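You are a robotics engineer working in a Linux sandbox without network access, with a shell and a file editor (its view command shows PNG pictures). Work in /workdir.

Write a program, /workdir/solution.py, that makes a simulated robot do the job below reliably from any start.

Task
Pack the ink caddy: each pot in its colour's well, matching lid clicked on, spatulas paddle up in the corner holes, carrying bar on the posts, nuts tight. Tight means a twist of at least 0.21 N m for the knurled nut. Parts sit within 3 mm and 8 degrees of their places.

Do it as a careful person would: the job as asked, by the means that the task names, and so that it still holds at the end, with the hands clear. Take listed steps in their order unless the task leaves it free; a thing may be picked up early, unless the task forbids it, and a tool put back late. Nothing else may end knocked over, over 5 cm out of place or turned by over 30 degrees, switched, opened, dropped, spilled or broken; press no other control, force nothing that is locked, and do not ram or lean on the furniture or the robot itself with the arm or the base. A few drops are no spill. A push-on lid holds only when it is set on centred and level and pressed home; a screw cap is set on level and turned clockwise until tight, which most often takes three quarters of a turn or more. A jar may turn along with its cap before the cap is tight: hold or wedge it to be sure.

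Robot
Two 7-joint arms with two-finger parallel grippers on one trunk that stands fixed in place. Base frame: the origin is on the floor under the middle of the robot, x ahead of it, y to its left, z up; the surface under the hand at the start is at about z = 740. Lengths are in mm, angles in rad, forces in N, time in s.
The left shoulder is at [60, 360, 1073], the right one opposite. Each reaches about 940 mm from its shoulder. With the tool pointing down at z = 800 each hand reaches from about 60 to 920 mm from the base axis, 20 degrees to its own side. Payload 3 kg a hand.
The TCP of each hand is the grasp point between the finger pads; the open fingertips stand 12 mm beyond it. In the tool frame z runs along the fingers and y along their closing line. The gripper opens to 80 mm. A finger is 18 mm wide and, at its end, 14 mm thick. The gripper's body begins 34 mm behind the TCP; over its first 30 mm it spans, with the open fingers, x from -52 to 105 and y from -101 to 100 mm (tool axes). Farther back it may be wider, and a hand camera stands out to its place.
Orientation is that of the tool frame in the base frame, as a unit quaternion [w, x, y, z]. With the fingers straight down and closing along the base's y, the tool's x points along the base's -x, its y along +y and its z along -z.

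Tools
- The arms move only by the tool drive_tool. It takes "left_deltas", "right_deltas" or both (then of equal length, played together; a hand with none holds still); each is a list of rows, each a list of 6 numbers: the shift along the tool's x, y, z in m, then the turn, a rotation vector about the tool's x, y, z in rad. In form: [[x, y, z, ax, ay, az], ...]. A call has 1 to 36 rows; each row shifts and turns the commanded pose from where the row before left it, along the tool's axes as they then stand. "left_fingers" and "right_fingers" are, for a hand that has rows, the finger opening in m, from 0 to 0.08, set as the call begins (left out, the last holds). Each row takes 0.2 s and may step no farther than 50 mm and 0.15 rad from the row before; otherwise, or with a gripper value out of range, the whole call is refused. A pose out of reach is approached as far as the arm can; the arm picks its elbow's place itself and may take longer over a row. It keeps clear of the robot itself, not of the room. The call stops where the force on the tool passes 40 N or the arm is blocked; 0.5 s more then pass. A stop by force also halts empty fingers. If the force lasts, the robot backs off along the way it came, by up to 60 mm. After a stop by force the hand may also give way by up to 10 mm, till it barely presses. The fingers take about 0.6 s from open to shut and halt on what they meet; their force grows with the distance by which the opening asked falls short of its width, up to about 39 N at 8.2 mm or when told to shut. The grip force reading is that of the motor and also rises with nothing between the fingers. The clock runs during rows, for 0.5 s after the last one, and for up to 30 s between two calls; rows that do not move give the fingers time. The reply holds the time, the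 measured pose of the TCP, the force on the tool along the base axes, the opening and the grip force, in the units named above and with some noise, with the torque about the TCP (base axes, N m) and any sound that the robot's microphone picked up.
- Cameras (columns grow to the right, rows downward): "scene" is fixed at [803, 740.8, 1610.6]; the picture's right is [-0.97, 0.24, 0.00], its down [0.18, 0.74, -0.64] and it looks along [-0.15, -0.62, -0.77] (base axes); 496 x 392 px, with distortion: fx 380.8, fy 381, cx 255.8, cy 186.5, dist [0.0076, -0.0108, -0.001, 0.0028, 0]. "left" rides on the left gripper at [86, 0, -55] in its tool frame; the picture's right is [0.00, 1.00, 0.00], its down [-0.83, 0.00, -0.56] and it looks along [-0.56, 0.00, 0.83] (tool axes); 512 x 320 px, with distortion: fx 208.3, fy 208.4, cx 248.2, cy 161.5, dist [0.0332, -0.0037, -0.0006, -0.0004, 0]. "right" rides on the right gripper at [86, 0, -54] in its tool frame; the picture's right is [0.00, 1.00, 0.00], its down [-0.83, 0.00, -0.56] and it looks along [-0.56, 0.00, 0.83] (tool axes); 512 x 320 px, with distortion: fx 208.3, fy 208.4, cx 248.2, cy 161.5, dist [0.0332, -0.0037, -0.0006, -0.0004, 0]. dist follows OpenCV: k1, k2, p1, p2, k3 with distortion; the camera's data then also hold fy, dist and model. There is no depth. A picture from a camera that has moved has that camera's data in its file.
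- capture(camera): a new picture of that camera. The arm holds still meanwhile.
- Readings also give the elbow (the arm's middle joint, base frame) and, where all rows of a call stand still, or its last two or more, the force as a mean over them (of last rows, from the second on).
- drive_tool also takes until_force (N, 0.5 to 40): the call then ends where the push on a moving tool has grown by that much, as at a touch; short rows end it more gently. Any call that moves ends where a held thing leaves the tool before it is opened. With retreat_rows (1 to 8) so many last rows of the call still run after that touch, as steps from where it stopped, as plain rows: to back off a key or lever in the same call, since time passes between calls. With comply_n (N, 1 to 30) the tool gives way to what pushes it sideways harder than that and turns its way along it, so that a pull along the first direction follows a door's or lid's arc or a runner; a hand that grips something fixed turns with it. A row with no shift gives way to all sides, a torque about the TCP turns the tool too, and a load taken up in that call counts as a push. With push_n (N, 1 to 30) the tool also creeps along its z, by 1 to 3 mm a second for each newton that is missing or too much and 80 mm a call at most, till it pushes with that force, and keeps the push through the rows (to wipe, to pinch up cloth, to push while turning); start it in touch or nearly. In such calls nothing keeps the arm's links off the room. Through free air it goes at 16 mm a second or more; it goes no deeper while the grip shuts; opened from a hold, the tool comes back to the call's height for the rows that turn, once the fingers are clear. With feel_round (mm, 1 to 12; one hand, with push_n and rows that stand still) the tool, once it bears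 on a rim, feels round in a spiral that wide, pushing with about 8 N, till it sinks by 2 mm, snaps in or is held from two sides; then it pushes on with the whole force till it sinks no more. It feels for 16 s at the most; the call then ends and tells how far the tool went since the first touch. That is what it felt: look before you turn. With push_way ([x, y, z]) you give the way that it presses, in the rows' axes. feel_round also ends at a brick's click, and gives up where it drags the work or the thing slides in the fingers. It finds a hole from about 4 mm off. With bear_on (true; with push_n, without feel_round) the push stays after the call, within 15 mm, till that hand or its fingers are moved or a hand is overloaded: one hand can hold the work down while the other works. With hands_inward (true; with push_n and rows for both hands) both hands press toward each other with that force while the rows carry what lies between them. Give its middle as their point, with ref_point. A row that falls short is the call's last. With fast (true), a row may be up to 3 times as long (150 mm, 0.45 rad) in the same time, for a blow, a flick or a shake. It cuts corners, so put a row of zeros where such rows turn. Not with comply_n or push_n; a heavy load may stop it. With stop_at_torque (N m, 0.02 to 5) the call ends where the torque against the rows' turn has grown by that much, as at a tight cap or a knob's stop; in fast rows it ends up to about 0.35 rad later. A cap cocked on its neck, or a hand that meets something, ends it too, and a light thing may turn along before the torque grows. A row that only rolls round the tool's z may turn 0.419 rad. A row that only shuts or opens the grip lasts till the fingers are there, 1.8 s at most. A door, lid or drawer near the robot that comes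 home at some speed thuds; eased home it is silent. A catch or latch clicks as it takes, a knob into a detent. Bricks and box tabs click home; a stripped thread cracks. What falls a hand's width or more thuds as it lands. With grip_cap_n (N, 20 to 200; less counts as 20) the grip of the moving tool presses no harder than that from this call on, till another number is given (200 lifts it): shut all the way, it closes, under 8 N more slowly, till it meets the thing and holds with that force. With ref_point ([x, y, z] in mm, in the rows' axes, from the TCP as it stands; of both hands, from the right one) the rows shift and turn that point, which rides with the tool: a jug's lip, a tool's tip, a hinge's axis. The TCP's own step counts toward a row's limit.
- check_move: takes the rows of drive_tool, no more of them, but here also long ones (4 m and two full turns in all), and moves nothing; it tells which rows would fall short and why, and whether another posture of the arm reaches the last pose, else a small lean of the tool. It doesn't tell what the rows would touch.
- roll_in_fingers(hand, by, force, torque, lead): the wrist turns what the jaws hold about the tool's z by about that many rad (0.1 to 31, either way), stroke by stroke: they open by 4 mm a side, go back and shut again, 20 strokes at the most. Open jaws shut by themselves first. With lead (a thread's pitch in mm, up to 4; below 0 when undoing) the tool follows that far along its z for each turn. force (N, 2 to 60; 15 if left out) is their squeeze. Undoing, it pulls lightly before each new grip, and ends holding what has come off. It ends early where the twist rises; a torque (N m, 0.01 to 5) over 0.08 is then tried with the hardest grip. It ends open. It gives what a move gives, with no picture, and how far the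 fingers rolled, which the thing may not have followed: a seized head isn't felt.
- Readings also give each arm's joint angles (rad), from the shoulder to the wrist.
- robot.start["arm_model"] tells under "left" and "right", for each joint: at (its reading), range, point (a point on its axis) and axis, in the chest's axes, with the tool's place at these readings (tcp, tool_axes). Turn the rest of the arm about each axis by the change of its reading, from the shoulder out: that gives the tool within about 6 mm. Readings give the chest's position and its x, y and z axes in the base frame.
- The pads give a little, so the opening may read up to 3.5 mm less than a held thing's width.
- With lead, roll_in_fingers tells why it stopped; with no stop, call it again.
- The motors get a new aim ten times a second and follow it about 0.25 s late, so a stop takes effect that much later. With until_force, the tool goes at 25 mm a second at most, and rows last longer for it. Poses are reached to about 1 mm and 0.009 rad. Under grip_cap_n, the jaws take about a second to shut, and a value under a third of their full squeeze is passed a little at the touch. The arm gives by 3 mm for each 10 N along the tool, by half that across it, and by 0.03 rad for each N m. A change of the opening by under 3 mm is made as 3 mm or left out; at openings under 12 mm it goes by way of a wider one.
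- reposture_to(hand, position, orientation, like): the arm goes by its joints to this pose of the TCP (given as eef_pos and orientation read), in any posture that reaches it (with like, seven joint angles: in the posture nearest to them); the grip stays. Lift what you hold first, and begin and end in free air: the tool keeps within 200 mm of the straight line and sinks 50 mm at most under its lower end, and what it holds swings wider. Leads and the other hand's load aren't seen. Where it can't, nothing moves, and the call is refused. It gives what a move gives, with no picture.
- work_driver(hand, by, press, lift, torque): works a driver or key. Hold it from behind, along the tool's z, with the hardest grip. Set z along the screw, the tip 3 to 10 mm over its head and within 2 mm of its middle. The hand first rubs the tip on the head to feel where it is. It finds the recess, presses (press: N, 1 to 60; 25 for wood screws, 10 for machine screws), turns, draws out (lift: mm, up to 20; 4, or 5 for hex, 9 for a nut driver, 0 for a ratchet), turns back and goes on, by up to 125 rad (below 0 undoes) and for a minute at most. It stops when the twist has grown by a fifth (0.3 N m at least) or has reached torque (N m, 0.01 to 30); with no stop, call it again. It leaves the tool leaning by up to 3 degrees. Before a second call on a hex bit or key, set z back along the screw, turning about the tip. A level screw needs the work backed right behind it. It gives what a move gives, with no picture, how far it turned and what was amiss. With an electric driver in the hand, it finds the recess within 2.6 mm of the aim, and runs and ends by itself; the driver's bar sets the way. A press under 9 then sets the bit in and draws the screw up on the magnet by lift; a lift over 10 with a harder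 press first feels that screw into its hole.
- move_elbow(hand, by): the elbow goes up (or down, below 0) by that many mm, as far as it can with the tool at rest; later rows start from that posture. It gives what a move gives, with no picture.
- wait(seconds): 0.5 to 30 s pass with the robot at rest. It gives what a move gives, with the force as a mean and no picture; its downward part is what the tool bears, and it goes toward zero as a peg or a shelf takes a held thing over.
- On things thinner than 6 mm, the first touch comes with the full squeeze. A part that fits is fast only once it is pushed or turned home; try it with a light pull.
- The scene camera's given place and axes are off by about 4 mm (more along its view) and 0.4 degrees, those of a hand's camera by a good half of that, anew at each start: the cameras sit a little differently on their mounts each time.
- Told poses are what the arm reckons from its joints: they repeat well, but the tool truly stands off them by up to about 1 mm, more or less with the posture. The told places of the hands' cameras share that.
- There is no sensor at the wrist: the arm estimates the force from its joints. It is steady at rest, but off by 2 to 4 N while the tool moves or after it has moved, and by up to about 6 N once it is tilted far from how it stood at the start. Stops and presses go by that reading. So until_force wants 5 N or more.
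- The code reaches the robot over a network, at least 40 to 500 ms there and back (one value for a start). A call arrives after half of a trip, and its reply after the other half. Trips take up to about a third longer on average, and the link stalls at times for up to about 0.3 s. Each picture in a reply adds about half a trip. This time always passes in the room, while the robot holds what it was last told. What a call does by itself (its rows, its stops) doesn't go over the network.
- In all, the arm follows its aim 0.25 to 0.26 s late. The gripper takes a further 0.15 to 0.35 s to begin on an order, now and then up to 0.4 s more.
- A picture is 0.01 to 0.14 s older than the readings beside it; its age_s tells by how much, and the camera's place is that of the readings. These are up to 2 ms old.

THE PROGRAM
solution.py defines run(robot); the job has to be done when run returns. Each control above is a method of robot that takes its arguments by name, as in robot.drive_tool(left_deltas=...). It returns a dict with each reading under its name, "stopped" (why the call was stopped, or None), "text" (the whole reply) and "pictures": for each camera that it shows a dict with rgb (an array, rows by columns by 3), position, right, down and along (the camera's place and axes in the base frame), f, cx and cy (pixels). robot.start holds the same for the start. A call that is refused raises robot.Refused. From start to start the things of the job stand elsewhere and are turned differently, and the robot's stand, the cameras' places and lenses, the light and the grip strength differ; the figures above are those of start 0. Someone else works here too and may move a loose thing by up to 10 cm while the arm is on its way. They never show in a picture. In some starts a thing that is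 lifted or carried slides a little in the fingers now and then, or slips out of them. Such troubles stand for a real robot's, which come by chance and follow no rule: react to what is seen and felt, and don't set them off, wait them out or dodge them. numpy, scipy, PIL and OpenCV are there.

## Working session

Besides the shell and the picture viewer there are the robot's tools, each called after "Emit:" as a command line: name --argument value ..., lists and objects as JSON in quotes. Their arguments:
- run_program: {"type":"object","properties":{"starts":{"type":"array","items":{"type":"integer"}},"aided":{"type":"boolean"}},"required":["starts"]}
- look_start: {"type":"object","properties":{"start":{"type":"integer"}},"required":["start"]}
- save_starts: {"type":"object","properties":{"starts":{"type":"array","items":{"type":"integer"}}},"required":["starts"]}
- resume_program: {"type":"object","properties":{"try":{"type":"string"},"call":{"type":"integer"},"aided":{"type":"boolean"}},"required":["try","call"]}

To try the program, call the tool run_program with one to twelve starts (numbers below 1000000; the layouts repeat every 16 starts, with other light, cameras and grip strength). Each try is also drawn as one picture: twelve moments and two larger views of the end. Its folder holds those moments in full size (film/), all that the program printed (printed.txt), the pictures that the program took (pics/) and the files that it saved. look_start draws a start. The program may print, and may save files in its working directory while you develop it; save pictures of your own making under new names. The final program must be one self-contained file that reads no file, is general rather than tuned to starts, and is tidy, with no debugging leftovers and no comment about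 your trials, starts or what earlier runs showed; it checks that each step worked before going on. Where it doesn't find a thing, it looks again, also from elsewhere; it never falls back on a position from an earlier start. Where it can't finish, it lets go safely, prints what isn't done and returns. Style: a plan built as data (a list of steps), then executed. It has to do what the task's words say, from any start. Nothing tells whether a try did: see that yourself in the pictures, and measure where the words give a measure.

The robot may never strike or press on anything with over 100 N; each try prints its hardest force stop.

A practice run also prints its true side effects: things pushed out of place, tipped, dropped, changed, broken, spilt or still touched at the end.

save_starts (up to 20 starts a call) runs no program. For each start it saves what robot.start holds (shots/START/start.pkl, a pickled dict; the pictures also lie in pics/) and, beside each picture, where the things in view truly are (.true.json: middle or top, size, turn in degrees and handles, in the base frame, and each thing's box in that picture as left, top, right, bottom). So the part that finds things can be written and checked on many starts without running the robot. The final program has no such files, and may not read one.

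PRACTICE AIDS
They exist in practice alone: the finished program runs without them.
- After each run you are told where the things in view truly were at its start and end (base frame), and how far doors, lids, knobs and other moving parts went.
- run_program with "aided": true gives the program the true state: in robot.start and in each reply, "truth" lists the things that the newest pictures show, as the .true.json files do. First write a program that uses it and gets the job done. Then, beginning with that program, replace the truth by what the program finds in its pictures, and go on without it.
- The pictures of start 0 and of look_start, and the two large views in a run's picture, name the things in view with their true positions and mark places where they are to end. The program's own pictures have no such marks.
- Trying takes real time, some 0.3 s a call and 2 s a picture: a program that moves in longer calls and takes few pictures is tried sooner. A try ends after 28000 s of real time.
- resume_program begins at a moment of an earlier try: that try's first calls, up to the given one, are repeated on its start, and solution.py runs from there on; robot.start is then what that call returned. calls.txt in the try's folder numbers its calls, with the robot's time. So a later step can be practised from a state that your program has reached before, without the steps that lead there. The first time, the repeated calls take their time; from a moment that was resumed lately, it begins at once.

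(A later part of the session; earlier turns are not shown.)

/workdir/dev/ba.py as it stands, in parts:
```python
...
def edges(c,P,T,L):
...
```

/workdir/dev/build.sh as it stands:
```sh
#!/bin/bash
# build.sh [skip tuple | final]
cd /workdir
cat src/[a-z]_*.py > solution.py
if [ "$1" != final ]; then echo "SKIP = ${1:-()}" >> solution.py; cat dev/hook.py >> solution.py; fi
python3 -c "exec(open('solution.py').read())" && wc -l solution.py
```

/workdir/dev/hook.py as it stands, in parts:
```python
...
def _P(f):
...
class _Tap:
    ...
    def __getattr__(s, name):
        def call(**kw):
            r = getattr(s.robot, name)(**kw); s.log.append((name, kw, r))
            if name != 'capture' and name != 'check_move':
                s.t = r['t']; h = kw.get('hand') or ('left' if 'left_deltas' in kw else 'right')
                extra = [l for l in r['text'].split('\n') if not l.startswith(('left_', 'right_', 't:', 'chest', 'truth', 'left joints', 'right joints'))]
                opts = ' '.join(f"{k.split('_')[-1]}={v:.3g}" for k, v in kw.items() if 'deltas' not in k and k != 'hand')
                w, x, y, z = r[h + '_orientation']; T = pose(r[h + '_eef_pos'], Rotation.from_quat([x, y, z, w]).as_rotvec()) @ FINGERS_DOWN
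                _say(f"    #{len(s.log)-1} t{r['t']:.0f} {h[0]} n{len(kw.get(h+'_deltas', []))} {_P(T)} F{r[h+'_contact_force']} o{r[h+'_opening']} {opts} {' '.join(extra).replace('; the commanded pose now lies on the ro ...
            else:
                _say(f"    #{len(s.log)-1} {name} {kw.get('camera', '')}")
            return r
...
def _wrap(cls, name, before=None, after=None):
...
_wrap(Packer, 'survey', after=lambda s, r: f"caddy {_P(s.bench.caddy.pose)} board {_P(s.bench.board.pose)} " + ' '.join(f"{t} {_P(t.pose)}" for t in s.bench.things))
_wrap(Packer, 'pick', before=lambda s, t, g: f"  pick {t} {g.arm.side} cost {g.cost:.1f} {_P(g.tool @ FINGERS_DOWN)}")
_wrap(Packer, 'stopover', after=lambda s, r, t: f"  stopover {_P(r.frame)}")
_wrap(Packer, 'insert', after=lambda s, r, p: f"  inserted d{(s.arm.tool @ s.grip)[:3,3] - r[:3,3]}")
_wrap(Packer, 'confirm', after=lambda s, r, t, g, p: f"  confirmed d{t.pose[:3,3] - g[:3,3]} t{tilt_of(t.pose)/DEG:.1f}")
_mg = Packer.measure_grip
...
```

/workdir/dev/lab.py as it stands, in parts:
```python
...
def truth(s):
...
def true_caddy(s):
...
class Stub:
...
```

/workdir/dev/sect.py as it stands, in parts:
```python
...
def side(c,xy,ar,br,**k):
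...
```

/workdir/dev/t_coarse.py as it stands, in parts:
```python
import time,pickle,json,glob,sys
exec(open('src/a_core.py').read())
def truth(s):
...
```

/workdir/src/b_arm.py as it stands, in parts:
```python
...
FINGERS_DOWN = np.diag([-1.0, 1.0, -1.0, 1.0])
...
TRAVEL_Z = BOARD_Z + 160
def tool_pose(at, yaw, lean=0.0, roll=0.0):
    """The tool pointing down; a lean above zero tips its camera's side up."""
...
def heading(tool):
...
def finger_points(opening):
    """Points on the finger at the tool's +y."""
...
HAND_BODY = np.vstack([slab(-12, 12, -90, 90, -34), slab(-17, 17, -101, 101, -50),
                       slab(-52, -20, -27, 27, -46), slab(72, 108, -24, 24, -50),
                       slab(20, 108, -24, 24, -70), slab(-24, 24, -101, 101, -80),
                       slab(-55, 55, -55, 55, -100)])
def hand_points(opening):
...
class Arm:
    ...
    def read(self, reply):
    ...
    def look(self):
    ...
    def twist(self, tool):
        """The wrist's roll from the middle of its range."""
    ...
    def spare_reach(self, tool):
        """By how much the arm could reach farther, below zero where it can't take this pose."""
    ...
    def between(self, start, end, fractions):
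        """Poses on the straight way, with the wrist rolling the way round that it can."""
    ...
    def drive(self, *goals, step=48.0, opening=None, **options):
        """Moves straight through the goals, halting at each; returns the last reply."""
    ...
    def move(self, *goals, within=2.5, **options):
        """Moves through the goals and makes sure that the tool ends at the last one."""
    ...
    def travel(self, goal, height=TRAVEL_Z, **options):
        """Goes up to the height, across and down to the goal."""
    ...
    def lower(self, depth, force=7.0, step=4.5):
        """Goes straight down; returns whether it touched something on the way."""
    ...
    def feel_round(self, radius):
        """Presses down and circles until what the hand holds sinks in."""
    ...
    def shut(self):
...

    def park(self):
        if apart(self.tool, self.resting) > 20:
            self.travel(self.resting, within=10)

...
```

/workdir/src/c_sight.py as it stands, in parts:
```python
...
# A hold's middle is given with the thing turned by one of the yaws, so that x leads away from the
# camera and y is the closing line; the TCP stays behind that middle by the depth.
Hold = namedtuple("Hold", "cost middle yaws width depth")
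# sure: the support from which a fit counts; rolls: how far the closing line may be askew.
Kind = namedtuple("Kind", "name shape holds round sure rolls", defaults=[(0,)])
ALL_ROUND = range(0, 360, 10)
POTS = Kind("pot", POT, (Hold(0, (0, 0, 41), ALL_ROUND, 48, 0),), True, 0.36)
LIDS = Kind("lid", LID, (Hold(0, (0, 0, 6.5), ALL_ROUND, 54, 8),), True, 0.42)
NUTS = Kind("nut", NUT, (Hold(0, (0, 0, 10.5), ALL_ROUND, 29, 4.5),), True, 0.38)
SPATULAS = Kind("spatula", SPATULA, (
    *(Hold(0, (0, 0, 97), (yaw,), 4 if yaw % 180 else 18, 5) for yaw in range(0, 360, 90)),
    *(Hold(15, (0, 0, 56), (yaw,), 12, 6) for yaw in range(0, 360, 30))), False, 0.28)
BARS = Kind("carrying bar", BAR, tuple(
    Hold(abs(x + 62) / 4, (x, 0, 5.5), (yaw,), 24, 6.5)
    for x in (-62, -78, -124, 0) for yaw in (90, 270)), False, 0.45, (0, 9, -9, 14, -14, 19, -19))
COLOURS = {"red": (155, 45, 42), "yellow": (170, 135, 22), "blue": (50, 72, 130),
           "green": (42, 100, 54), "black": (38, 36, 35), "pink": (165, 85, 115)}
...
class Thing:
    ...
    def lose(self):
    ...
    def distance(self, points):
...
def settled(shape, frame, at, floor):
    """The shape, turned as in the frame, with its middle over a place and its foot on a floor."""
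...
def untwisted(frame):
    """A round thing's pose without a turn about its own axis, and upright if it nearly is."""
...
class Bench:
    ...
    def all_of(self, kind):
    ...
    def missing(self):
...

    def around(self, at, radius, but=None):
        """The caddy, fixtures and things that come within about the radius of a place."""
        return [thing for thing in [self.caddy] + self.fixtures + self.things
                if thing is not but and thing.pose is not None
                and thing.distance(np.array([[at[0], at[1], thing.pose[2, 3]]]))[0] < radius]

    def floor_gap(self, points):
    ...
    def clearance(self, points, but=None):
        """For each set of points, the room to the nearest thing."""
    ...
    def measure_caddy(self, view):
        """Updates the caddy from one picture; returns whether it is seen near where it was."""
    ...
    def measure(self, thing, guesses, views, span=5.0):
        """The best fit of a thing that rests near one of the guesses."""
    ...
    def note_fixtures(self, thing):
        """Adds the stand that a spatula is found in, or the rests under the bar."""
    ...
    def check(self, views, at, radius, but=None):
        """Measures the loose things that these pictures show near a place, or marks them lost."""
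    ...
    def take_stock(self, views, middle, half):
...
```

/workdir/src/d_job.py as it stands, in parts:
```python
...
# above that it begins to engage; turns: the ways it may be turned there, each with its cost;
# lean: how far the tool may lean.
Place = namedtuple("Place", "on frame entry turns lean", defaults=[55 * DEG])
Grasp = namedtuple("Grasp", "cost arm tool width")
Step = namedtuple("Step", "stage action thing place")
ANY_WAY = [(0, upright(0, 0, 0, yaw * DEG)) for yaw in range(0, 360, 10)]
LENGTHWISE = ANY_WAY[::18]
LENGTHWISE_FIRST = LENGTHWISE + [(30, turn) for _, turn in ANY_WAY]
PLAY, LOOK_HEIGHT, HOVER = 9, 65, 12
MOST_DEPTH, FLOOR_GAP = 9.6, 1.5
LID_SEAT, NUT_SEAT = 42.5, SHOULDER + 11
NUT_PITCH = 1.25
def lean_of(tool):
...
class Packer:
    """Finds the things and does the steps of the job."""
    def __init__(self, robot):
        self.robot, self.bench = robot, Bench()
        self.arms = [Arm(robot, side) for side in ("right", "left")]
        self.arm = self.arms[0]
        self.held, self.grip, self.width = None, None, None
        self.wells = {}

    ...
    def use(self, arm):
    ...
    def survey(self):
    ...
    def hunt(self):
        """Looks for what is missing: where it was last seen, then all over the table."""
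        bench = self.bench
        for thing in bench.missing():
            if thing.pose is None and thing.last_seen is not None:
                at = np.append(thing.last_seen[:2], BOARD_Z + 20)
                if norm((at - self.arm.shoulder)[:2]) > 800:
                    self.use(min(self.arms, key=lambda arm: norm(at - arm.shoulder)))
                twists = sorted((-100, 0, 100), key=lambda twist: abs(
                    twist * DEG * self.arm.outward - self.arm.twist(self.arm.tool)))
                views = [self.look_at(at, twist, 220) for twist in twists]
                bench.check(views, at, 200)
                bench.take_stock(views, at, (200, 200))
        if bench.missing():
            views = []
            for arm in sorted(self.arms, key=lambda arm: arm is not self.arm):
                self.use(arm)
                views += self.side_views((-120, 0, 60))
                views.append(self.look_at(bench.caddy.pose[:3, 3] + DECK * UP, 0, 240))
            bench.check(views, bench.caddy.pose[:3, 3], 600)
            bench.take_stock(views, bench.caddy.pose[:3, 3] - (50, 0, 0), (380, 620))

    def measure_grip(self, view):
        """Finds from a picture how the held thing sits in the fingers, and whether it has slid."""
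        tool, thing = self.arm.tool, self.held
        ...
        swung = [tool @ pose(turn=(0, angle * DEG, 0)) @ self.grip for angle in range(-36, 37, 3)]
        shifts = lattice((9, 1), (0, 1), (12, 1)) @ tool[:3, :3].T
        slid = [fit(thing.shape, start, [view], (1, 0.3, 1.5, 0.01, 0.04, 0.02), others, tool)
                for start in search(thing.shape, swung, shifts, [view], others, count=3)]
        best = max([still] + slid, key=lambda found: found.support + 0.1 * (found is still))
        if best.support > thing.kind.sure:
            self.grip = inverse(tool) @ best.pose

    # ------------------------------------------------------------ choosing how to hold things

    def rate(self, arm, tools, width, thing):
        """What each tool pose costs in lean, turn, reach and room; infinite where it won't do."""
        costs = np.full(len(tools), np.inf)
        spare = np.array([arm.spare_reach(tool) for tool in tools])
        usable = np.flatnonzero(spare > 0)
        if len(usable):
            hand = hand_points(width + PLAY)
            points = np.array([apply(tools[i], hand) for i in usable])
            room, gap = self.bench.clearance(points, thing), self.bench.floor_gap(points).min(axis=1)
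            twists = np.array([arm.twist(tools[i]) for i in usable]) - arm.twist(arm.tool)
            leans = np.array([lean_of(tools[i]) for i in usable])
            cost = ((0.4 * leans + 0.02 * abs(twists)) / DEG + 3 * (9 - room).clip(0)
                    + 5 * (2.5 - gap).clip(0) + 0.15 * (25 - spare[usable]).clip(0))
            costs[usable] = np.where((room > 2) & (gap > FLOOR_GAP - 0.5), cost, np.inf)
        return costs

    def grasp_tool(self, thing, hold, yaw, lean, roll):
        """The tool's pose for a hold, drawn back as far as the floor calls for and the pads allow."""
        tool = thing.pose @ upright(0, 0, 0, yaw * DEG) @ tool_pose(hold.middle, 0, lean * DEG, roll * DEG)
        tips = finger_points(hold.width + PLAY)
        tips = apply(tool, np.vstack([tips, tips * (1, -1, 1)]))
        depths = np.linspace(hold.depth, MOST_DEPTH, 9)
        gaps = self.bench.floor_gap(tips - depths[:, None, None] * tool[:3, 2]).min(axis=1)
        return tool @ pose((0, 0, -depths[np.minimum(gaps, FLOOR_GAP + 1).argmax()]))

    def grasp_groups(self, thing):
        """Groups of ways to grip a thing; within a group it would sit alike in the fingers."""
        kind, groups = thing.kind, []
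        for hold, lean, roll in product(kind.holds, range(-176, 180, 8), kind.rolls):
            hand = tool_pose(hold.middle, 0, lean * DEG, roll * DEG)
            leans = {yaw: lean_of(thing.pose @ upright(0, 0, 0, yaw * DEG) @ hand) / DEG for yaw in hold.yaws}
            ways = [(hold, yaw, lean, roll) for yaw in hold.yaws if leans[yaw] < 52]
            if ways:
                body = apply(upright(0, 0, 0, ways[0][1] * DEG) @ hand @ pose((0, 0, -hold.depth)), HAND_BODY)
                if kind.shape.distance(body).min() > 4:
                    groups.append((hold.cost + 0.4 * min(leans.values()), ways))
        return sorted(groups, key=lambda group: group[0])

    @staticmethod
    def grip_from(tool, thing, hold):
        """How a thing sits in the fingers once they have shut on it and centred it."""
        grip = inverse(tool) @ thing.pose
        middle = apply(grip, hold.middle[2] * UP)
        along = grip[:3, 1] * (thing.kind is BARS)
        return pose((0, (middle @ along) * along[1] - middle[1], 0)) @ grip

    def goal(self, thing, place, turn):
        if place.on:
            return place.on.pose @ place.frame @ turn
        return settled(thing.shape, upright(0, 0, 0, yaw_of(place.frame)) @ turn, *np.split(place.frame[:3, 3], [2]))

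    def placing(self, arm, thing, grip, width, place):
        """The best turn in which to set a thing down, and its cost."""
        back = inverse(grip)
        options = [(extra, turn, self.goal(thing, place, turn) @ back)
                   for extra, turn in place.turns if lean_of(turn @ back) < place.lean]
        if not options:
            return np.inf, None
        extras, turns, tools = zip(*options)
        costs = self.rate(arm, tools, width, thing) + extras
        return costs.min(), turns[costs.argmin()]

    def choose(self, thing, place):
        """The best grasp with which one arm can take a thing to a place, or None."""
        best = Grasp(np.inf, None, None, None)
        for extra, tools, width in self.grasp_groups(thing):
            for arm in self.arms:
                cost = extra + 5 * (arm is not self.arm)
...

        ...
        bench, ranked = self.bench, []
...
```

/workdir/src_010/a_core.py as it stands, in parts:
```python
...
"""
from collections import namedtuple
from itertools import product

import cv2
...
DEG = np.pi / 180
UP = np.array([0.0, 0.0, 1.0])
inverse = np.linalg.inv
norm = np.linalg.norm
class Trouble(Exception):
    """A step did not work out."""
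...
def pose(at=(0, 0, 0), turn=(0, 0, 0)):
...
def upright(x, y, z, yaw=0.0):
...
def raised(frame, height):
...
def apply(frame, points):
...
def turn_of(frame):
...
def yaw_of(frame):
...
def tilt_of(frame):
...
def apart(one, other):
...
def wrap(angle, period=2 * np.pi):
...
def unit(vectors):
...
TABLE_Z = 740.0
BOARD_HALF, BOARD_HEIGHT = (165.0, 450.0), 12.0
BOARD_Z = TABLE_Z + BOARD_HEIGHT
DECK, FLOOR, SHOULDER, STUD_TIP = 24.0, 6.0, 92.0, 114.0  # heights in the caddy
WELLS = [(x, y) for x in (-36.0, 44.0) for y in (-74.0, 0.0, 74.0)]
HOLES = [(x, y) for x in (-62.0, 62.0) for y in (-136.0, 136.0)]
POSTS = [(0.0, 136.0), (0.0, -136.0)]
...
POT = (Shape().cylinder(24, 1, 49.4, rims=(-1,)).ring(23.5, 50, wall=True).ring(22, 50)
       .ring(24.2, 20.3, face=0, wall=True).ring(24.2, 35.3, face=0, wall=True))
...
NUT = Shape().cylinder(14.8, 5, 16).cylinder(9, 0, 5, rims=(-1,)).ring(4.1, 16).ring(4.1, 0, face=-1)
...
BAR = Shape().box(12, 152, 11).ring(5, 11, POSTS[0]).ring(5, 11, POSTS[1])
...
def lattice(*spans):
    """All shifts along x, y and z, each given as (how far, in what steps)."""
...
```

```bash
cd /workdir; python3 - <<'E'
f='src/d_job.py'
s=open(f).read()
a=s.index('    # ------------------------------------------------------------ choosing how to hold things')
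s=s[:a]+'''    # ------------------------------------------------------------ choosing how to hold things

    def rate(self, arm, tools, width, thing):
        """What each tool pose costs in lean, turn, reach and room; infinite where it won't do."""
        costs = np.full(len(tools), np.inf)
        spare = np.array([arm.spare_reach(tool) for tool in tools])
        usable = np.flatnonzero(spare > 0)
        if len(usable):
            hand = hand_points(width + PLAY)
            points = np.array([apply(tools[i], hand) for i in usable])
            room, gap = self.bench.clearance(points, thing), self.bench.floor_gap(points).min(axis=1)
            twists = np.array([arm.twist(tools[i]) for i in usable]) - arm.twist(arm.tool)
            leans = np.array([lean_of(tools[i]) for i in usable])
            cost = ((0.4 * leans + 0.02 * abs(twists)) / DEG + 3 * (9 - room).clip(0)
                    + 5 * (FLOOR_GAP - gap).clip(0) + 0.15 * (25 - spare[usable]).clip(0))
            costs[usable] = np.where((room > 2) & (gap > 1), cost, np.inf)
        return costs

    def grasp_tool(self, thing, hold, yaw, lean, roll):
        """The tool's pose for a hold, as much higher as the floor calls for and the pads allow."""
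        tool = thing.pose @ upright(0, 0, 0, yaw * DEG) @ tool_pose(hold.middle, 0, lean * DEG, roll * DEG)
        finger = finger_points(hold.width + PLAY)
        fingers = apply(tool, np.vstack([finger, finger * (1, -1, 1)]))
        lifts = np.linspace(hold.lift, MOST_LIFT, 12)[:, None] * unit(UP - tool[2, 1] * tool[:3, 1])
        gaps = self.bench.floor_gap(fingers + lifts[:, None]).min(axis=1)
        return pose(lifts[np.minimum(gaps, FLOOR_GAP).argmax()]) @ tool

    def grasps(self, thing):
        """The ways in which the arms can grip a thing, the cheapest first."""
        kind, found = thing.kind, []
        for hold, lean, roll in product(kind.holds, range(-176, 180, 8), kind.rolls):
            hand = tool_pose(hold.middle, 0, lean * DEG, roll * DEG)
            hands = {yaw: upright(0, 0, 0, yaw * DEG) @ hand for yaw in hold.yaws}
            ways = [(hold, yaw, lean, roll) for yaw in hands if lean_of(thing.pose @ hands[yaw]) < MOST_LEAN]
            if ways and kind.shape.distance(apply(hands[hold.yaws[0]], HAND_BODY)).min() > 4:
                tools = [self.grasp_tool(thing, *way) for way in ways]
                for arm in self.arms:
                    costs = self.rate(arm, tools, hold.width, thing) + hold.cost + 5 * (arm is not self.arm)
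                    found.append(Grasp(costs.min(), arm, ways[costs.argmin()], tools[costs.argmin()]))
        return sorted((grasp for grasp in found if np.isfinite(grasp.cost)), key=lambda grasp: grasp.cost)

    @staticmethod
    def grip_from(tool, thing, way):
        """How a thing sits in the fingers once they have shut on it and centred it."""
        hold, yaw = way[:2]
        grip = inverse(tool) @ thing.pose @ upright(0, 0, 0, yaw * DEG * thing.kind.round)
        return pose((0, -apply(grip, hold.middle[2] * UP)[1], 0)) @ grip

    @staticmethod
    def goal(thing, place, turn):
        frame = place.frame if place.on is None else place.on.pose @ place.frame
        if tilt_of(turn) < 0.01:
            return frame @ turn
        return settled(thing.shape, frame @ turn, frame[:2, 3], frame[2, 3])

    def placing(self, arm, thing, grip, width, place):
        """The cost of setting a thing down, and the best turn for that."""
        back = inverse(grip)
        options = [(extra, turn) for extra, turn in place.turns if lean_of(turn @ back) < MOST_LEAN]
        if not options or place.coaxial and (norm(grip[:2, 3]) > 1.7 or lean_of(back) > 3 * DEG):
            return np.inf, None
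        extras, turns = zip(*options)
        costs = self.rate(arm, [self.goal(thing, place, turn) @ back for turn in turns], width, thing) + extras
        return costs.min(), turns[costs.argmin()]

    def choose(self, thing, grasps, places):
        """The best of the grasps to take a thing to one of the places, and that place; or None."""
        least, best = np.inf, None
        for (rank, place), grasp in product(enumerate(places), grasps):
            cost = grasp.cost + 2 * rank
            if cost < least:
                grip = self.grip_from(grasp.tool, thing, grasp.way)
                cost += self.placing(grasp.arm, thing, grip, grasp.way[0].width, place)[0]
            if cost < least:
                least, best = cost, (grasp, place)
        return best

    def free_places(self, thing):
        """Roomy places for a thing on the board or just before it, the handiest first."""
        bench, kind, ranked = self.bench, thing.kind, []
        tilts = kind.tilts + (90, -90) * (kind.round and bool(tilt_of(thing.pose) > 120 * DEG))
        turns = [(abs(tilt) * kind.round, turn @ pose(turn=(0, tilt * DEG, 0)))
                 for tilt in tilts for _, turn in (LENGTHWISE if kind is BARS else ANY_WAY[::2])]
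        wanted = 45.0 if kind.round else 100.0
        yaw = wrap(yaw_of(bench.board.pose), np.pi)
        foot = apply(upright(0, 0, 0, yaw), (POT if kind is SPATULAS else kind.shape).edges[:, 0]) * (1, 1, 0)
        shifts = lattice((330, 15), (420, 15), (0, 1))
        spots = apply(upright(*bench.board.pose[:3, 3], yaw), shifts[shifts[:, 0] < BOARD_HALF[0]])
        spots = spots[[all(norm((spot - arm.shoulder)[:2]) < 780 for arm in self.arms) for spot in spots]]
        points = spots[:, None] + foot[::3]
        outside = (np.abs(apply(inverse(bench.board.pose), points)[..., :2]) - BOARD_HALF).max(axis=-1)
        for z, fits in ((BOARD_Z, outside.max(axis=1) < -8), (TABLE_Z, outside.min(axis=1) > 35)):
            room = np.full(fits.sum(), wanted)
            for other in bench.around(bench.board.pose[:3, 3], 900, thing):
                room = np.minimum(room, other.distance(points[fits] + (BOARD_HEIGHT + 3) * UP).min(axis=1))
            ranked += [(norm(spot[:2] - thing.pose[:2, 3]) + 360 * (1 - free / wanted), upright(*spot[:2], z, yaw))
                       for spot, free in zip(spots[fits], room) if free > wanted / 3]
        ranked.sort(key=lambda entry: entry[0])
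        return [Place(None, frame, 0, turns) for _, frame in ranked[:40:5]]

    # ------------------------------------------------------------ picking and placing

    def approach(self, thing, grasp):
        """Brings a hand over a thing and looks; returns the grasp if all is still as planned."""
        bench, width = self.bench, grasp.way[0].width
        self.use(grasp.arm)
        self.arm.travel(raised(grasp.tool, LOOK_HEIGHT), opening=width + PLAY + 12)
        view = self.arm.look()
        found = bench.measure(thing, [thing.pose], [view], 7.5)
        if found.support < 0.8 * thing.kind.sure:
            thing.lose()
            return None
        thing.pose = found.pose
        bench.check([view], grasp.tool[:3, 3], 150, thing)
        tool = self.grasp_tool(thing, *grasp.way)
        if apart(tool, grasp.tool) > 12 or norm(turn_of(inverse(tool) @ grasp.tool)) > 0.4 or bench.lost():
            return None
        return grasp._replace(tool=tool) if np.isfinite(self.rate(self.arm, [tool], width, thing)[0]) else None

    def holds(self):
        return abs(self.arm.opening - self.width + 1) < 3.5

    def pick(self, thing, grasp):
        arm, self.width = self.arm, grasp.way[0].width
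        arm.move(raised(grasp.tool, LOOK_HEIGHT - 15), opening=self.width + PLAY)
        arm.lower(arm.tool[2, 3] - grasp.tool[2, 3])
        if arm.tool[2, 3] > grasp.tool[2, 3] + 3:
            raise Trouble(f"the hand met something above the {thing}")
        arm.shut()
        if not self.holds():
            thing.lose()
            raise Trouble(f"the fingers missed the {thing}")
        self.held, self.grip = thing, self.grip_from(arm.tool, thing, grasp.way)
        thing.packed = False

    def carry(self, goal):
        """Takes the held thing to the goal, as high as what lies on the way calls for."""
        arm, thing, bench = self.arm, self.held, self.bench
        load = np.vstack([apply(self.grip, thing.shape.edges[:, 0]), hand_points(self.width)[::2]])
        count = 3 + int(apart(arm.tool, goal) / 14 + 8 * norm(turn_of(inverse(arm.tool) @ goal))
                        + 8 * abs(arm.twist(goal) - arm.twist(arm.tool)))
        height = max(arm.tool[2, 3] + 15, goal[2, 3])
        for tool in arm.between(arm.tool, goal, np.linspace(0, 1, count)):
            points = apply(tool, load) - tool[2, 3] * UP
            while min(bench.clearance(points + height * UP, thing), bench.floor_gap(points + height * UP).min()) < 11:
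                height += 4
        arm.travel(goal, height, step=36)

    def aim(self, place, turn):
        """Looks and corrects until the held thing hangs right over its place."""
        arm, thing = self.arm, self.held
        for _ in range(4):
            view = arm.look()
            self.measure_grip(view)
            thing.pose = arm.tool @ self.grip
            if place.on and not self.bench.measure_caddy(view):
                raise Trouble("the caddy is not where it was")
            cost, turn = self.placing(arm, thing, self.grip, self.width, place._replace(turns=[(0, turn)]))
            if not np.isfinite(cost):
                raise Trouble(f"the {thing} has shifted too far in the fingers")
            hover = raised(self.goal(thing, place, turn) @ inverse(self.grip), place.entry + HOVER)
            change = inverse(arm.tool) @ hover
            arm.move(hover, step=20)
            if norm(change[:3, 3]) < 5 and norm(turn_of(change)) < 0.05:
                return
        raise Trouble(f"the {thing} does not keep still in the fingers")

    def insert(self, place):
        """Carries the held thing to a place and lowers it until it bears there; returns its pose."""
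        arm, thing = self.arm, self.held
        cost, turn = self.placing(arm, thing, self.grip, self.width, place)
        if not np.isfinite(cost):
            raise Trouble(f"the {thing} cannot be set down as it is held")
        self.carry(raised(self.goal(thing, place, turn) @ inverse(self.grip), place.entry + HOVER))
        allowed = min(place.entry / 2, 5) if place.on else 8

        def gap():
            return (arm.tool @ self.grip)[2, 3] - goal[2, 3]

        for radius in (0, 0, 3, 5) if place.on else (0, 0):
            self.aim(place, turn)
            goal, hover = self.goal(thing, place, turn), arm.tool
            touched = arm.lower(place.entry + HOVER + 8, step=3)
            if radius and gap() > allowed:
                arm.feel_round(radius)
            if not self.holds():
                raise Trouble(f"the {thing} has slipped out of the fingers")
            if place.on and abs(gap()) > 1.5:
                self.measure_grip(arm.look())
            if touched and gap() < allowed:
                return goal
            arm.move(raised(arm.tool, hover[2, 3] - arm.tool[2, 3]), step=20)
        raise Trouble(f"the {thing} does not go into its place")

    def let_go(self, frame):
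        thing, self.held = self.held, None
        thing.pose = frame
        self.arm.drive(opening=max(self.width + PLAY, self.arm.opening))
        self.arm.move(raised(self.arm.tool, LOOK_HEIGHT), within=15, step=25)

    def confirm(self, thing, place):
        """Looks whether a thing that was let go stands as it should."""
        bench, view = self.bench, self.arm.look()
        thing.packed = place.on is not None
        if thing.packed:
            bench.measure_caddy(view)
        goal = thing.pose
        guesses = [goal]
        if not thing.packed and tilt_of(goal) < 45 * DEG:
            guesses = [upright(*place.frame[:3, 3], yaw_of(goal))]
        found = bench.measure(thing, guesses, [view], 2.5 if thing.packed else 12.5)
        if found.support < (0.7 if thing.packed else 1) * thing.kind.sure:
            thing.lose()
            raise Trouble(f"the {thing} is not where it was let go")
        thing.pose = found.pose
        if thing.packed and (norm(found.pose[:3, 3] - goal[:3, 3]) > 3 or tilt_of(found.pose) > 8 * DEG):
            thing.packed = False
            raise Trouble(f"the {thing} does not sit right")

    def set_down(self, place):
        thing = self.held
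        self.let_go(self.insert(place))
        self.confirm(thing, place)

    def find(self, thing):
        """Makes sure that it is known where a thing is, and looks for what has just gone astray."""
        if thing.pose is None or self.bench.lost():
            self.hunt()
        if thing.pose is None:
            raise Trouble(f"the {thing} is not found")

    def fetch(self, thing, place):
        """Gets a thing into a hand that can take it to the place, or to a free one if that is None.

        Where no grasp serves, it is first set down elsewhere. Returns the place.
        """
        for _ in range(6):
            self.find(thing)
            grasps = self.grasps(thing)
            choice = self.choose(thing, grasps, [place] if place else [])
            choice = choice or self.choose(thing, grasps, self.free_places(thing))
            if not choice:
                raise Trouble(f"the {thing} cannot be gripped where it is")
            grasp, target = self.approach(thing, choice[0]), choice[1]
            if grasp:
                self.pick(thing, grasp)
                if place is None or target is place:
                    return target
                self.set_down(target)
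        raise Trouble(f"the {thing} cannot be fetched")

    def recover(self):
        """After trouble: frees the hand, setting down what it holds, and lifts it clear."""
        arm, thing = self.arm, self.held
        arm.drive()
        if thing and self.holds():
            thing.pose = arm.tool @ self.grip
            places = [place for place in self.free_places(thing)
                      if np.isfinite(self.placing(arm, thing, self.grip, self.width, place)[0])]
            for place in places[:3]:
                with suppress(Trouble):
                    if self.held and self.holds():
                        return self.set_down(place)
        if self.held:
            if self.holds():
                arm.lower(arm.tool[2, 3] - TABLE_Z)
            self.held, thing.pose = None, arm.tool @ self.grip
            thing.lose()
        arm.drive(opening=max(arm.opening, self.width) + 5)
        arm.drive(raised(arm.tool, max(0, TRAVEL_Z - arm.tool[2, 3])), step=25)

    # ------------------------------------------------------------ the steps

    def lay_aside(self, bar, _):
        """Moves the bar away from the caddy while the hand can still get at it."""
        self.find(bar)
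        if self.bench.caddy.distance(apply(bar.pose, BAR.edges[:, 0])).min() < 90:
            self.seat(bar, None)

    def seat(self, thing, place):
        self.set_down(self.fetch(thing, place))

    def click_on(self, lid, place):
        """Sets a lid on its pot and presses it home with the shut fingers."""
        self.fetch(lid, place)
        arm = self.arm
        arm.clicked = False
        self.set_down(place)
        tips = apply(arm.tool, hand_points(0))
        tip = tips[tips[:, 2] < tips[:, 2].min() + 0.5].mean(axis=0)
        above = pose(apply(lid.pose, (0, 0, 19)) - tip) @ arm.tool
        for force in (30, 34):
            if not arm.clicked:
                arm.shut()
                arm.move(raised(above, 20), above)
                arm.lower(35, force, step=2)
                arm.drive(raised(arm.tool, 50), step=25)
        if not arm.clicked:
            lid.packed = False
            raise Trouble(f"the {lid} does not click on")

    def screw_on(self, nut, place):
        """Sets a nut on its stud and turns it down until it is tight."""
        self.fetch(nut, place)
        arm = self.arm
        seated = raised(self.insert(place), NUT_SEAT - place.frame[2, 3])
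        for _ in range(8):
            stop = arm.roll(12.5, force=15, torque=0.3, lead=NUT_PITCH)
            if stop:
                break
        if "nothing" in stop:
            raise Trouble("the nut has come off its stud")
        if "torque" not in stop or (arm.tool @ self.grip)[2, 3] > seated[2, 3] + 4:
            arm.roll(-31, force=30, torque=0.5, lead=-NUT_PITCH)
            arm.roll(-15, force=30, torque=0.5, lead=-NUT_PITCH)
            arm.shut()
            raise Trouble("the nut does not run down its stud")
        arm.roll(0.8, force=60, torque=0.4, lead=NUT_PITCH)
        self.let_go(seated)
        self.confirm(nut, place)

    def plan(self):
        """The job as a list of steps."""
        bench, caddy = self.bench, self.bench.caddy
        bar = bench.all_of(BARS)[0]
        pairs = sorted(zip(bench.all_of(POTS), bench.all_of(LIDS)),
                       key=lambda pair: apply(caddy.pose, (*self.wells[pair[0].colour], 0))[1])

        def socket(at, foot, mouth, turns=ANY_WAY, coaxial=False):
            return Place(caddy, pose((*at, foot)), mouth - foot, turns, coaxial)

        def paired(kind, seats):
            things, spots = bench.all_of(kind), apply(caddy.pose, [(*seat, 0) for seat in seats])
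            ways = [[0 if thing.pose is None else norm(thing.pose[:3, 3] - spot) ** 2 for thing in things]
                    for spot in spots]
            order = sorted(zip(*linear_sum_assignment(ways)), key=lambda pair: spots[pair[0], 1])
            return [(things[j], seats[i]) for i, j in order]

        return [
            Step(0, self.lay_aside, bar, None),
            *[Step(1, self.seat, pot, socket(self.wells[pot.colour], FLOOR, DECK)) for pot, _ in pairs],
            *[Step(2, self.click_on, lid, Place(pot, pose(LID_SEAT * UP), 8, ANY_WAY)) for pot, lid in pairs[::-1]],
            *[Step(3, self.seat, spatula, socket(hole, FLOOR, DECK, LENGTHWISE_FIRST))
              for spatula, hole in paired(SPATULAS, HOLES)],
            Step(4, self.seat, bar, socket((0, 0), SHOULDER, STUD_TIP, LENGTHWISE)),
            *[Step(5, self.screw_on, nut, socket(post, STUD_TIP - 3, STUD_TIP, coaxial=True))
              for nut, post in paired(NUTS, POSTS)[::-1]],
        ]

    def attempt(self, step):
        """Tries a step twice; returns the trouble if it fails both times."""
        for _ in range(2):
            try:
                return step.action(step.thing, step.place)
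            except Trouble as error:
                trouble = error
                self.recover()
        return trouble

    def execute(self, steps):
        """Does the steps stage by stage, coming back to those that failed."""
        for stage in sorted({step.stage for step in steps}):
            pending = [step for step in steps if step.stage == stage]
            for _ in range(3):
                troubles = [self.attempt(step) for step in pending]
                pending = [step for step, trouble in zip(pending, troubles) if trouble]
            if pending and pending[0].place:
                raise next(filter(None, troubles))


def run(robot):
    packer = Packer(robot)
    try:
        packer.survey()
        packer.execute(packer.plan())
    except (Trouble, robot.Refused) as trouble:
        print("Giving up:", trouble)
        packer.recover()
    packer.arm.drive(raised(packer.arm.tool, max(0, TRAVEL_Z + 80 - packer.arm.tool[2, 3])), opening=80)
    undone = [str(thing) for thing in packer.bench.things if not thing.packed]
    print("Not done: " + ", ".join(undone) if undone else "The caddy is packed.")
'''
def sub(a,b):
    global s
    assert s.count(a)==1,(a,s.count(a)); s=s.replace(a,b)
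sub('''# lean: how far the tool may lean.
Place = namedtuple("Place", "on frame entry turns lean", defaults=[55 * DEG])
Grasp = namedtuple("Grasp", "cost arm tool width")''','''# coaxial: whether the tool has to be on the thing's axis.
Place = namedtuple("Place", "on frame entry turns coaxial", defaults=[False])
Grasp = namedtuple("Grasp", "cost arm way tool")''')
sub('MOST_DEPTH, FLOOR_GAP = 9.6, 1.5','MOST_LEAN, MOST_LIFT, FLOOR_GAP = 56 * DEG, 9.6, 2.4')
sub('self.held, self.grip, self.width = None, None, None','self.held, self.grip, self.width = None, None, 0')
sub('''            bench.take_stock(views, bench.caddy.pose[:3, 3] - (50, 0, 0), (380, 620))
''','''            bench.take_stock(views, bench.caddy.pose[:3, 3] - (50, 0, 0), (380, 620))
        for thing in bench.things:
            thing.last_seen = None
''')
open(f,'w').write(s)

f='src/c_sight.py'; s=open(f).read()
sub('''# camera and y is the closing line; the TCP stays behind that middle by the depth.
Hold = namedtuple("Hold", "cost middle yaws width depth")
# sure: the support from which a fit counts; rolls: how far the closing line may be askew.
Kind = namedtuple("Kind", "name shape holds round sure rolls", defaults=[(0,)])''','''# camera and y is the closing line; the TCP stays above that middle by the lift.
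Hold = namedtuple("Hold", "cost middle yaws width lift")
# sure: the support from which a fit counts; tilts: how it may be tilted when it is put aside;
# rolls: how far the closing line may be askew. Yaws, tilts and rolls are in degrees.
Kind = namedtuple("Kind", "name shape holds round sure tilts rolls",
                  defaults=[(0, 8, -8, 16, -16, 30, -30), (0,)])''')
sub("for yaw in range(0, 360, 30))), False, 0.28)","for yaw in range(0, 360, 30))), False, 0.28, (90, -90))")
sub("False, 0.45, (0, 9, -9, 14, -14, 19, -19))","False, 0.45,\n    (0, 7, -7, 14, -14, 20, -20), (0, 9, -9, 14, -14, 19, -19))")
sub('''    def around(self''','''    def lost(self):
        """The missing things that have not been looked for since they were last seen."""
        return [thing for thing in self.missing() if thing.last_seen is not None]

    def around(self''')
open(f,'w').write(s)

f='src/b_arm.py'; s=open(f).read()
sub('''    def park(self):''','''    def roll(self, by, **options):
        """Turns what the fingers hold; returns why that stopped early, if it did."""
        return self.read(self.robot.roll_in_fingers(hand=self.side, by=by, **options))["stopped"] or ""

    def park(self):''')
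open(f,'w').write(s)
f='src/a_core.py'; s=open(f).read()
sub('from collections import namedtuple\n','from collections import namedtuple\nfrom contextlib import suppress\n')
open(f,'w').write(s)

f='dev/hook.py'; s=open(f).read()
sub('''opts = ' '.join(f"{k.split('_')[-1]}={v:.3g}" for k, v in kw.items() if 'deltas' not in k and k != 'hand')''','''opts = ' '.join(f"{k.split('_')[-1]}={v:.3g}" for k, v in kw.items() if 'deltas' not in k and k not in ('hand', 'push_way'))''')
sub('''_wrap(Packer, 'stopover', after=lambda s, r, t: f"  stopover {_P(r.frame)}")\n''','''_wrap(Packer, 'set_down', before=lambda s, p: f"  set_down {_P(p.frame)}")\n''')
sub('''f"  pick {t} {g.arm.side} cost {g.cost:.1f} {_P(g.tool @ FINGERS_DOWN)}")''','''f"  pick {t} {g.arm.side} cost {g.cost:.1f} {g.way[0].middle} {g.way[1:]} {_P(g.tool @ FINGERS_DOWN)}")''')
sub('''after=lambda s, r, t, g, p: f"  confirmed d{t.pose[:3,3] - g[:3,3]} t{tilt_of(t.pose)/DEG:.1f}")''','''after=lambda s, r, t, p: f"  confirmed")''')
sub('''extra = [l for l in r['text'].split('\\n') if not l.startswith((''','''extra = [l for l in r['text'].split('\\n') if not l.startswith(('stops so far', ''')
open(f,'w').write(s)
E
cat > dev/t_plan.py <<'E'
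exec(open('dev/lab.py').read())
np.set_printoptions(precision=0)
def T(t): return f"y{heading(t)/DEG:.0f} l{lean_of(t)/DEG:.0f} z{t[2,3]:.0f}"
def setup(s):
    st=Stub(pickle.load(open(f'shots/{s}/start.pkl','rb'))); p=Packer(st); b=p.bench; c=true_caddy(s); b.caddy.pose=c; b.board.pose=c@pose((-10,0,-12))
    p.wells=dict(zip(['pink','black','green','blue','yellow','red'],WELLS))
    for q in truth(s):
        n=q['name']; k=SPATULAS if 'spat' in n else POTS if 'pot' in n else LIDS if 'lid' in n else BARS
        t=[t for t in b.all_of(k) if t.pose is None and (t.colour or '') in n][0]; t.pose=upright(*q['centre'][:2],760 if k is BARS else 752); b.note_fixtures(t)
    b.all_of(LIDS)[5].pose=c@pose((60,-225,0)); b.all_of(NUTS)[0].pose=c@pose((-193,-40,-12))
    b.all_of(NUTS)[1].pose=settled(NUT,untwisted(pose(turn=(0,-np.pi/2 if s%2 else 23.5*DEG,0))),c[:2,3]+(-192,40),740)
    return p
def simulate(p,step,verbose=False):
    t=step.thing; line=str(t)[:3]+t.kind.name[0]; bad=False
    for n in range(5):
        gs=p.grasps(t); ch=p.choose(t,gs,[step.place] if step.place else []) or p.choose(t,gs,p.free_places(t))
        if not ch: return line+' NONE',9
        g,place=ch; p.arm=g.arm; g.arm.tool=g.tool; grip=p.grip_from(g.tool,t,g.way); cost,turn=p.placing(g.arm,t,grip,g.way[0].width,place); goal=p.goal(t,place,turn); tool=goal@inverse(grip); g.arm.tool=tool
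        line+=f" {g.arm.side[0]}{g.cost+cost:.0f}"+(f"({g.way[0].middle[0] or ''}{g.way[2:]} {T(g.tool)}>{T(tool)})" if lean_of(g.tool)>.01 or lean_of(tool)>.01 else '')+('' if place is step.place else f" via{goal[:3,3]}t{tilt_of(goal)/DEG:.0f}")
        t.pose=goal if tilt_of(goal)<.1 or tilt_of(goal)>.8 else upright(*place.frame[:3,3],yaw_of(goal))
        if t.kind.round: t.pose=untwisted(t.pose)
        if place is step.place or not step.place: return line,n
    return line+' LOOP',9
if __name__=='__main__' and len(sys.argv)>1 and sys.argv[0].endswith('t_plan.py'):
  for s in map(int,sys.argv[1:]):
    p=setup(s); t0=time.time(); out=[simulate(p,step)[0] for step in p.plan()]
    print(s,round(time.time()-t0),' | '.join(o for o in out if 'via' in o or 'NONE' in o or 'LOOP' in o or o.startswith(('car','spa')) and '(' in o))
E
dev/build.sh; (python3 dev/t_plan.py 0 2 4 6 8 10 12 14 > /tmp/p1 2>&1 & python3 dev/t_plan.py 1 3 5 7 9 11 13 15 > /tmp/p2 2>&1; wait); cat /tmp/p1 /tmp/p2
```

```text
1474 solution.py
0 27 carc l37(-78(-8, 14) y-91 l16 z775>y-90 l8 z758) via[425. 110. 743.]t14 | spas r12((-8, 0) y0 l8 z854>y0 l8 z860) | nutn l11((0, 0) y-20 l24 z761>y-20 l0 z758) via[516. 155. 740.]t0 l0
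2 28 carc l48(-124(-8, 14) y-91 l16 z775>y-90 l8 z758) via[425.  60. 743.]t14 | spas r10((-8, 0) y90 l8 z854>y90 l8 z860) | nutn l11((0, 0) y-20 l24 z761>y-20 l0 z758) via[516. 105. 740.]t0 l0
4 29 carc l37(-78(-8, 14) y-91 l16 z775>y-90 l8 z758) via[425. 110. 743.]t14 | spas r12((-8, 0) y0 l8 z854>y0 l8 z860) | nutn l11((0, 0) y-20 l24 z761>y-20 l0 z758) via[516. 155. 740.]t0 l0
6 35 carc r11(-62(0, -14) y90 l14 z773>y90 l0 z756) via[325.  10. 743.]t14 | nutn l11((0, 0) y-20 l24 z761>y-20 l0 z758) via[416.  55. 740.]t0 l0
8 32 carc r11(-62(0, -14) y90 l14 z773>y90 l0 z756) via[325.  60. 743.]t14 | nutn l11((0, 0) y-20 l24 z761>y-20 l0 z758) via[416. 105. 740.]t0 l0
10 35 carc l19(-62(0, 14) y-90 l14 z773>y-90 l0 z756) via[425. 160. 743.]t14 | yell r7 via[ 681. -110.  752.]t0 l11 | spas r21((16, 0) y0 l16 z854>y180 l16 z860) | nutn l11((0, 0) y-20 l24 z761>y-20 l0 z758) via[516. 205. 740.]t0 l0
12 39 carc r15(-62(0, -14) y90 l14 z773>y90 l0 z756) via[325. 110. 743.]t14 | nutn l11((0, 0) y-20 l24 z761>y-20 l0 z758) via[416. 155. 740.]t0 l0
14 37 carc l16(-62(0, 14) y-90 l14 z773>y-90 l0 z756) via[375. 160. 743.]t14 | spas r9((-8, 0) y90 l8 z854>y90 l8 z860) | nutn l11((0, 0) y-20 l24 z761>y-20 l0 z758) via[466. 205. 740.]t0 l0
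1 30 carc l16(-62(0, 14) y-90 l14 z773>y-90 l0 z756) via[375. 110. 743.]t14 | nutn l56((-40, 0) y-180 l50 z759>y180 l10 z756) via[471. 155. 744.]t30 l0
3 33 carc r15(-62(0, -14) y90 l14 z773>y90 l0 z756) via[325. 110. 743.]t14 | nutn l56((-40, 0) y-180 l50 z759>y180 l10 z756) via[421. 155. 744.]t30 l0
5 35 carc r15(-62(0, -14) y90 l14 z773>y90 l0 z756) via[325. 110. 743.]t14 | nutn l56((-40, 0) y-180 l50 z759>y180 l10 z756) via[421. 155. 744.]t30 l0
7 36 carc r11(-62(0, -14) y90 l14 z773>y90 l0 z756) via[325.  10. 743.]t14 | nutn l56((-40, 0) y-180 l50 z759>y180 l10 z756) via[421.  55. 744.]t30 l0
9 32 carc r14(-62(0, -14) y90 l14 z773>y90 l0 z756) via[375.  10. 743.]t14 | nutn l56((-40, 0) y-180 l50 z759>y180 l10 z756) via[471.  55. 744.]t30 l0
11 35 carc l16(-62(0, 14) y-90 l14 z773>y-90 l0 z756) via[375. 110. 743.]t14 | nutn l56((-40, 0) y-180 l50 z759>y180 l10 z756) via[471. 155. 744.]t30 l0
13 36 carc l16(-62(0, 14) y-90 l14 z773>y-90 l0 z756) via[375.  60. 743.]t14 | nutn l56((-40, 0) y-180 l50 z759>y180 l10 z756) via[471. 105. 744.]t30 l0
15 40 carc r11(-62(0, -14) y90 l14 z773>y90 l0 z756) via[325.  60. 743.]t14 | nutn l56((-40, 0) y-180 l50 z759>y180 l10 z756) via[421. 105. 744.]t30 l0
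```

```bash
cd /workdir; sed -i 's/(yaw,), 24, 6.5)/(yaw,), 24, 8.9)/' src/c_sight.py; sed -i 's/for tilt in tilts for _, turn in (LENGTHWISE if kind is BARS else ANY_WAY\[::2\])\]/for tilt in tilts for _, turn in (LENGTHWISE if kind is BARS else ANY_WAY[::2])]/; s/turns = \[(abs(tilt) \* kind.round, turn/turns = [(abs(tilt) * (0.2 + kind.round), turn/' src/d_job.py; dev/build.sh; (python3 dev/t_plan.py 0 2 4 6 10 > /tmp/p1 2>&1 & python3 dev/t_plan.py 1 3 9 14 13 > /tmp/p2 2>&1; wait); cat /tmp/p1 /tmp/p2 | cut -d'|' -f1
```

```text
1474 solution.py
0 34 carc l40(-78(-8, 14) y-91 l16 z775>y-90 l8 z758) via[425. 110. 743.]t14 
2 33 carc l51(-124(-8, 14) y-91 l16 z775>y-90 l8 z758) via[425.  60. 743.]t14 
4 33 carc l40(-78(-8, 14) y-91 l16 z775>y-90 l8 z758) via[425. 110. 743.]t14 
6 39 carc r4 via[326.  10. 740.]t0 
10 38 carc l20(-62(0, 14) y-90 l14 z774>y-90 l0 z757) via[425. 160. 743.]t14 
1 38 carc l13(-62(0, 9) y-90 l9 z774>y-90 l2 z756) via[375. 110. 741.]t7 
3 37 carc l7 via[326. 110. 740.]t0 
9 36 carc r15(-62(0, -14) y90 l14 z774>y90 l0 z757) via[375.  10. 743.]t14 
14 37 carc l9 via[376. 160. 740.]t0 
13 38 carc l14(-62(0, 9) y-90 l9 z774>y-90 l2 z756) via[375.  60. 741.]t7 
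```

```bash
cd /workdir; python3 - <<'E'
f='src/d_job.py'; s=open(f).read()
a='''        if not options or place.coaxial and (norm(grip[:2, 3]) > 1.7 or lean_of(back) > 3 * DEG):
'''
b='''        askew = norm(grip[:2, 3]) > 1.7 or max(lean_of(back), tilt_of(thing.pose)) > 3.5 * DEG
        if not options or place.coaxial and askew:
'''
assert a in s; open(f,'w').write(s.replace(a,b))
E
dev/build.sh
```

```text
1475 solution.py
```

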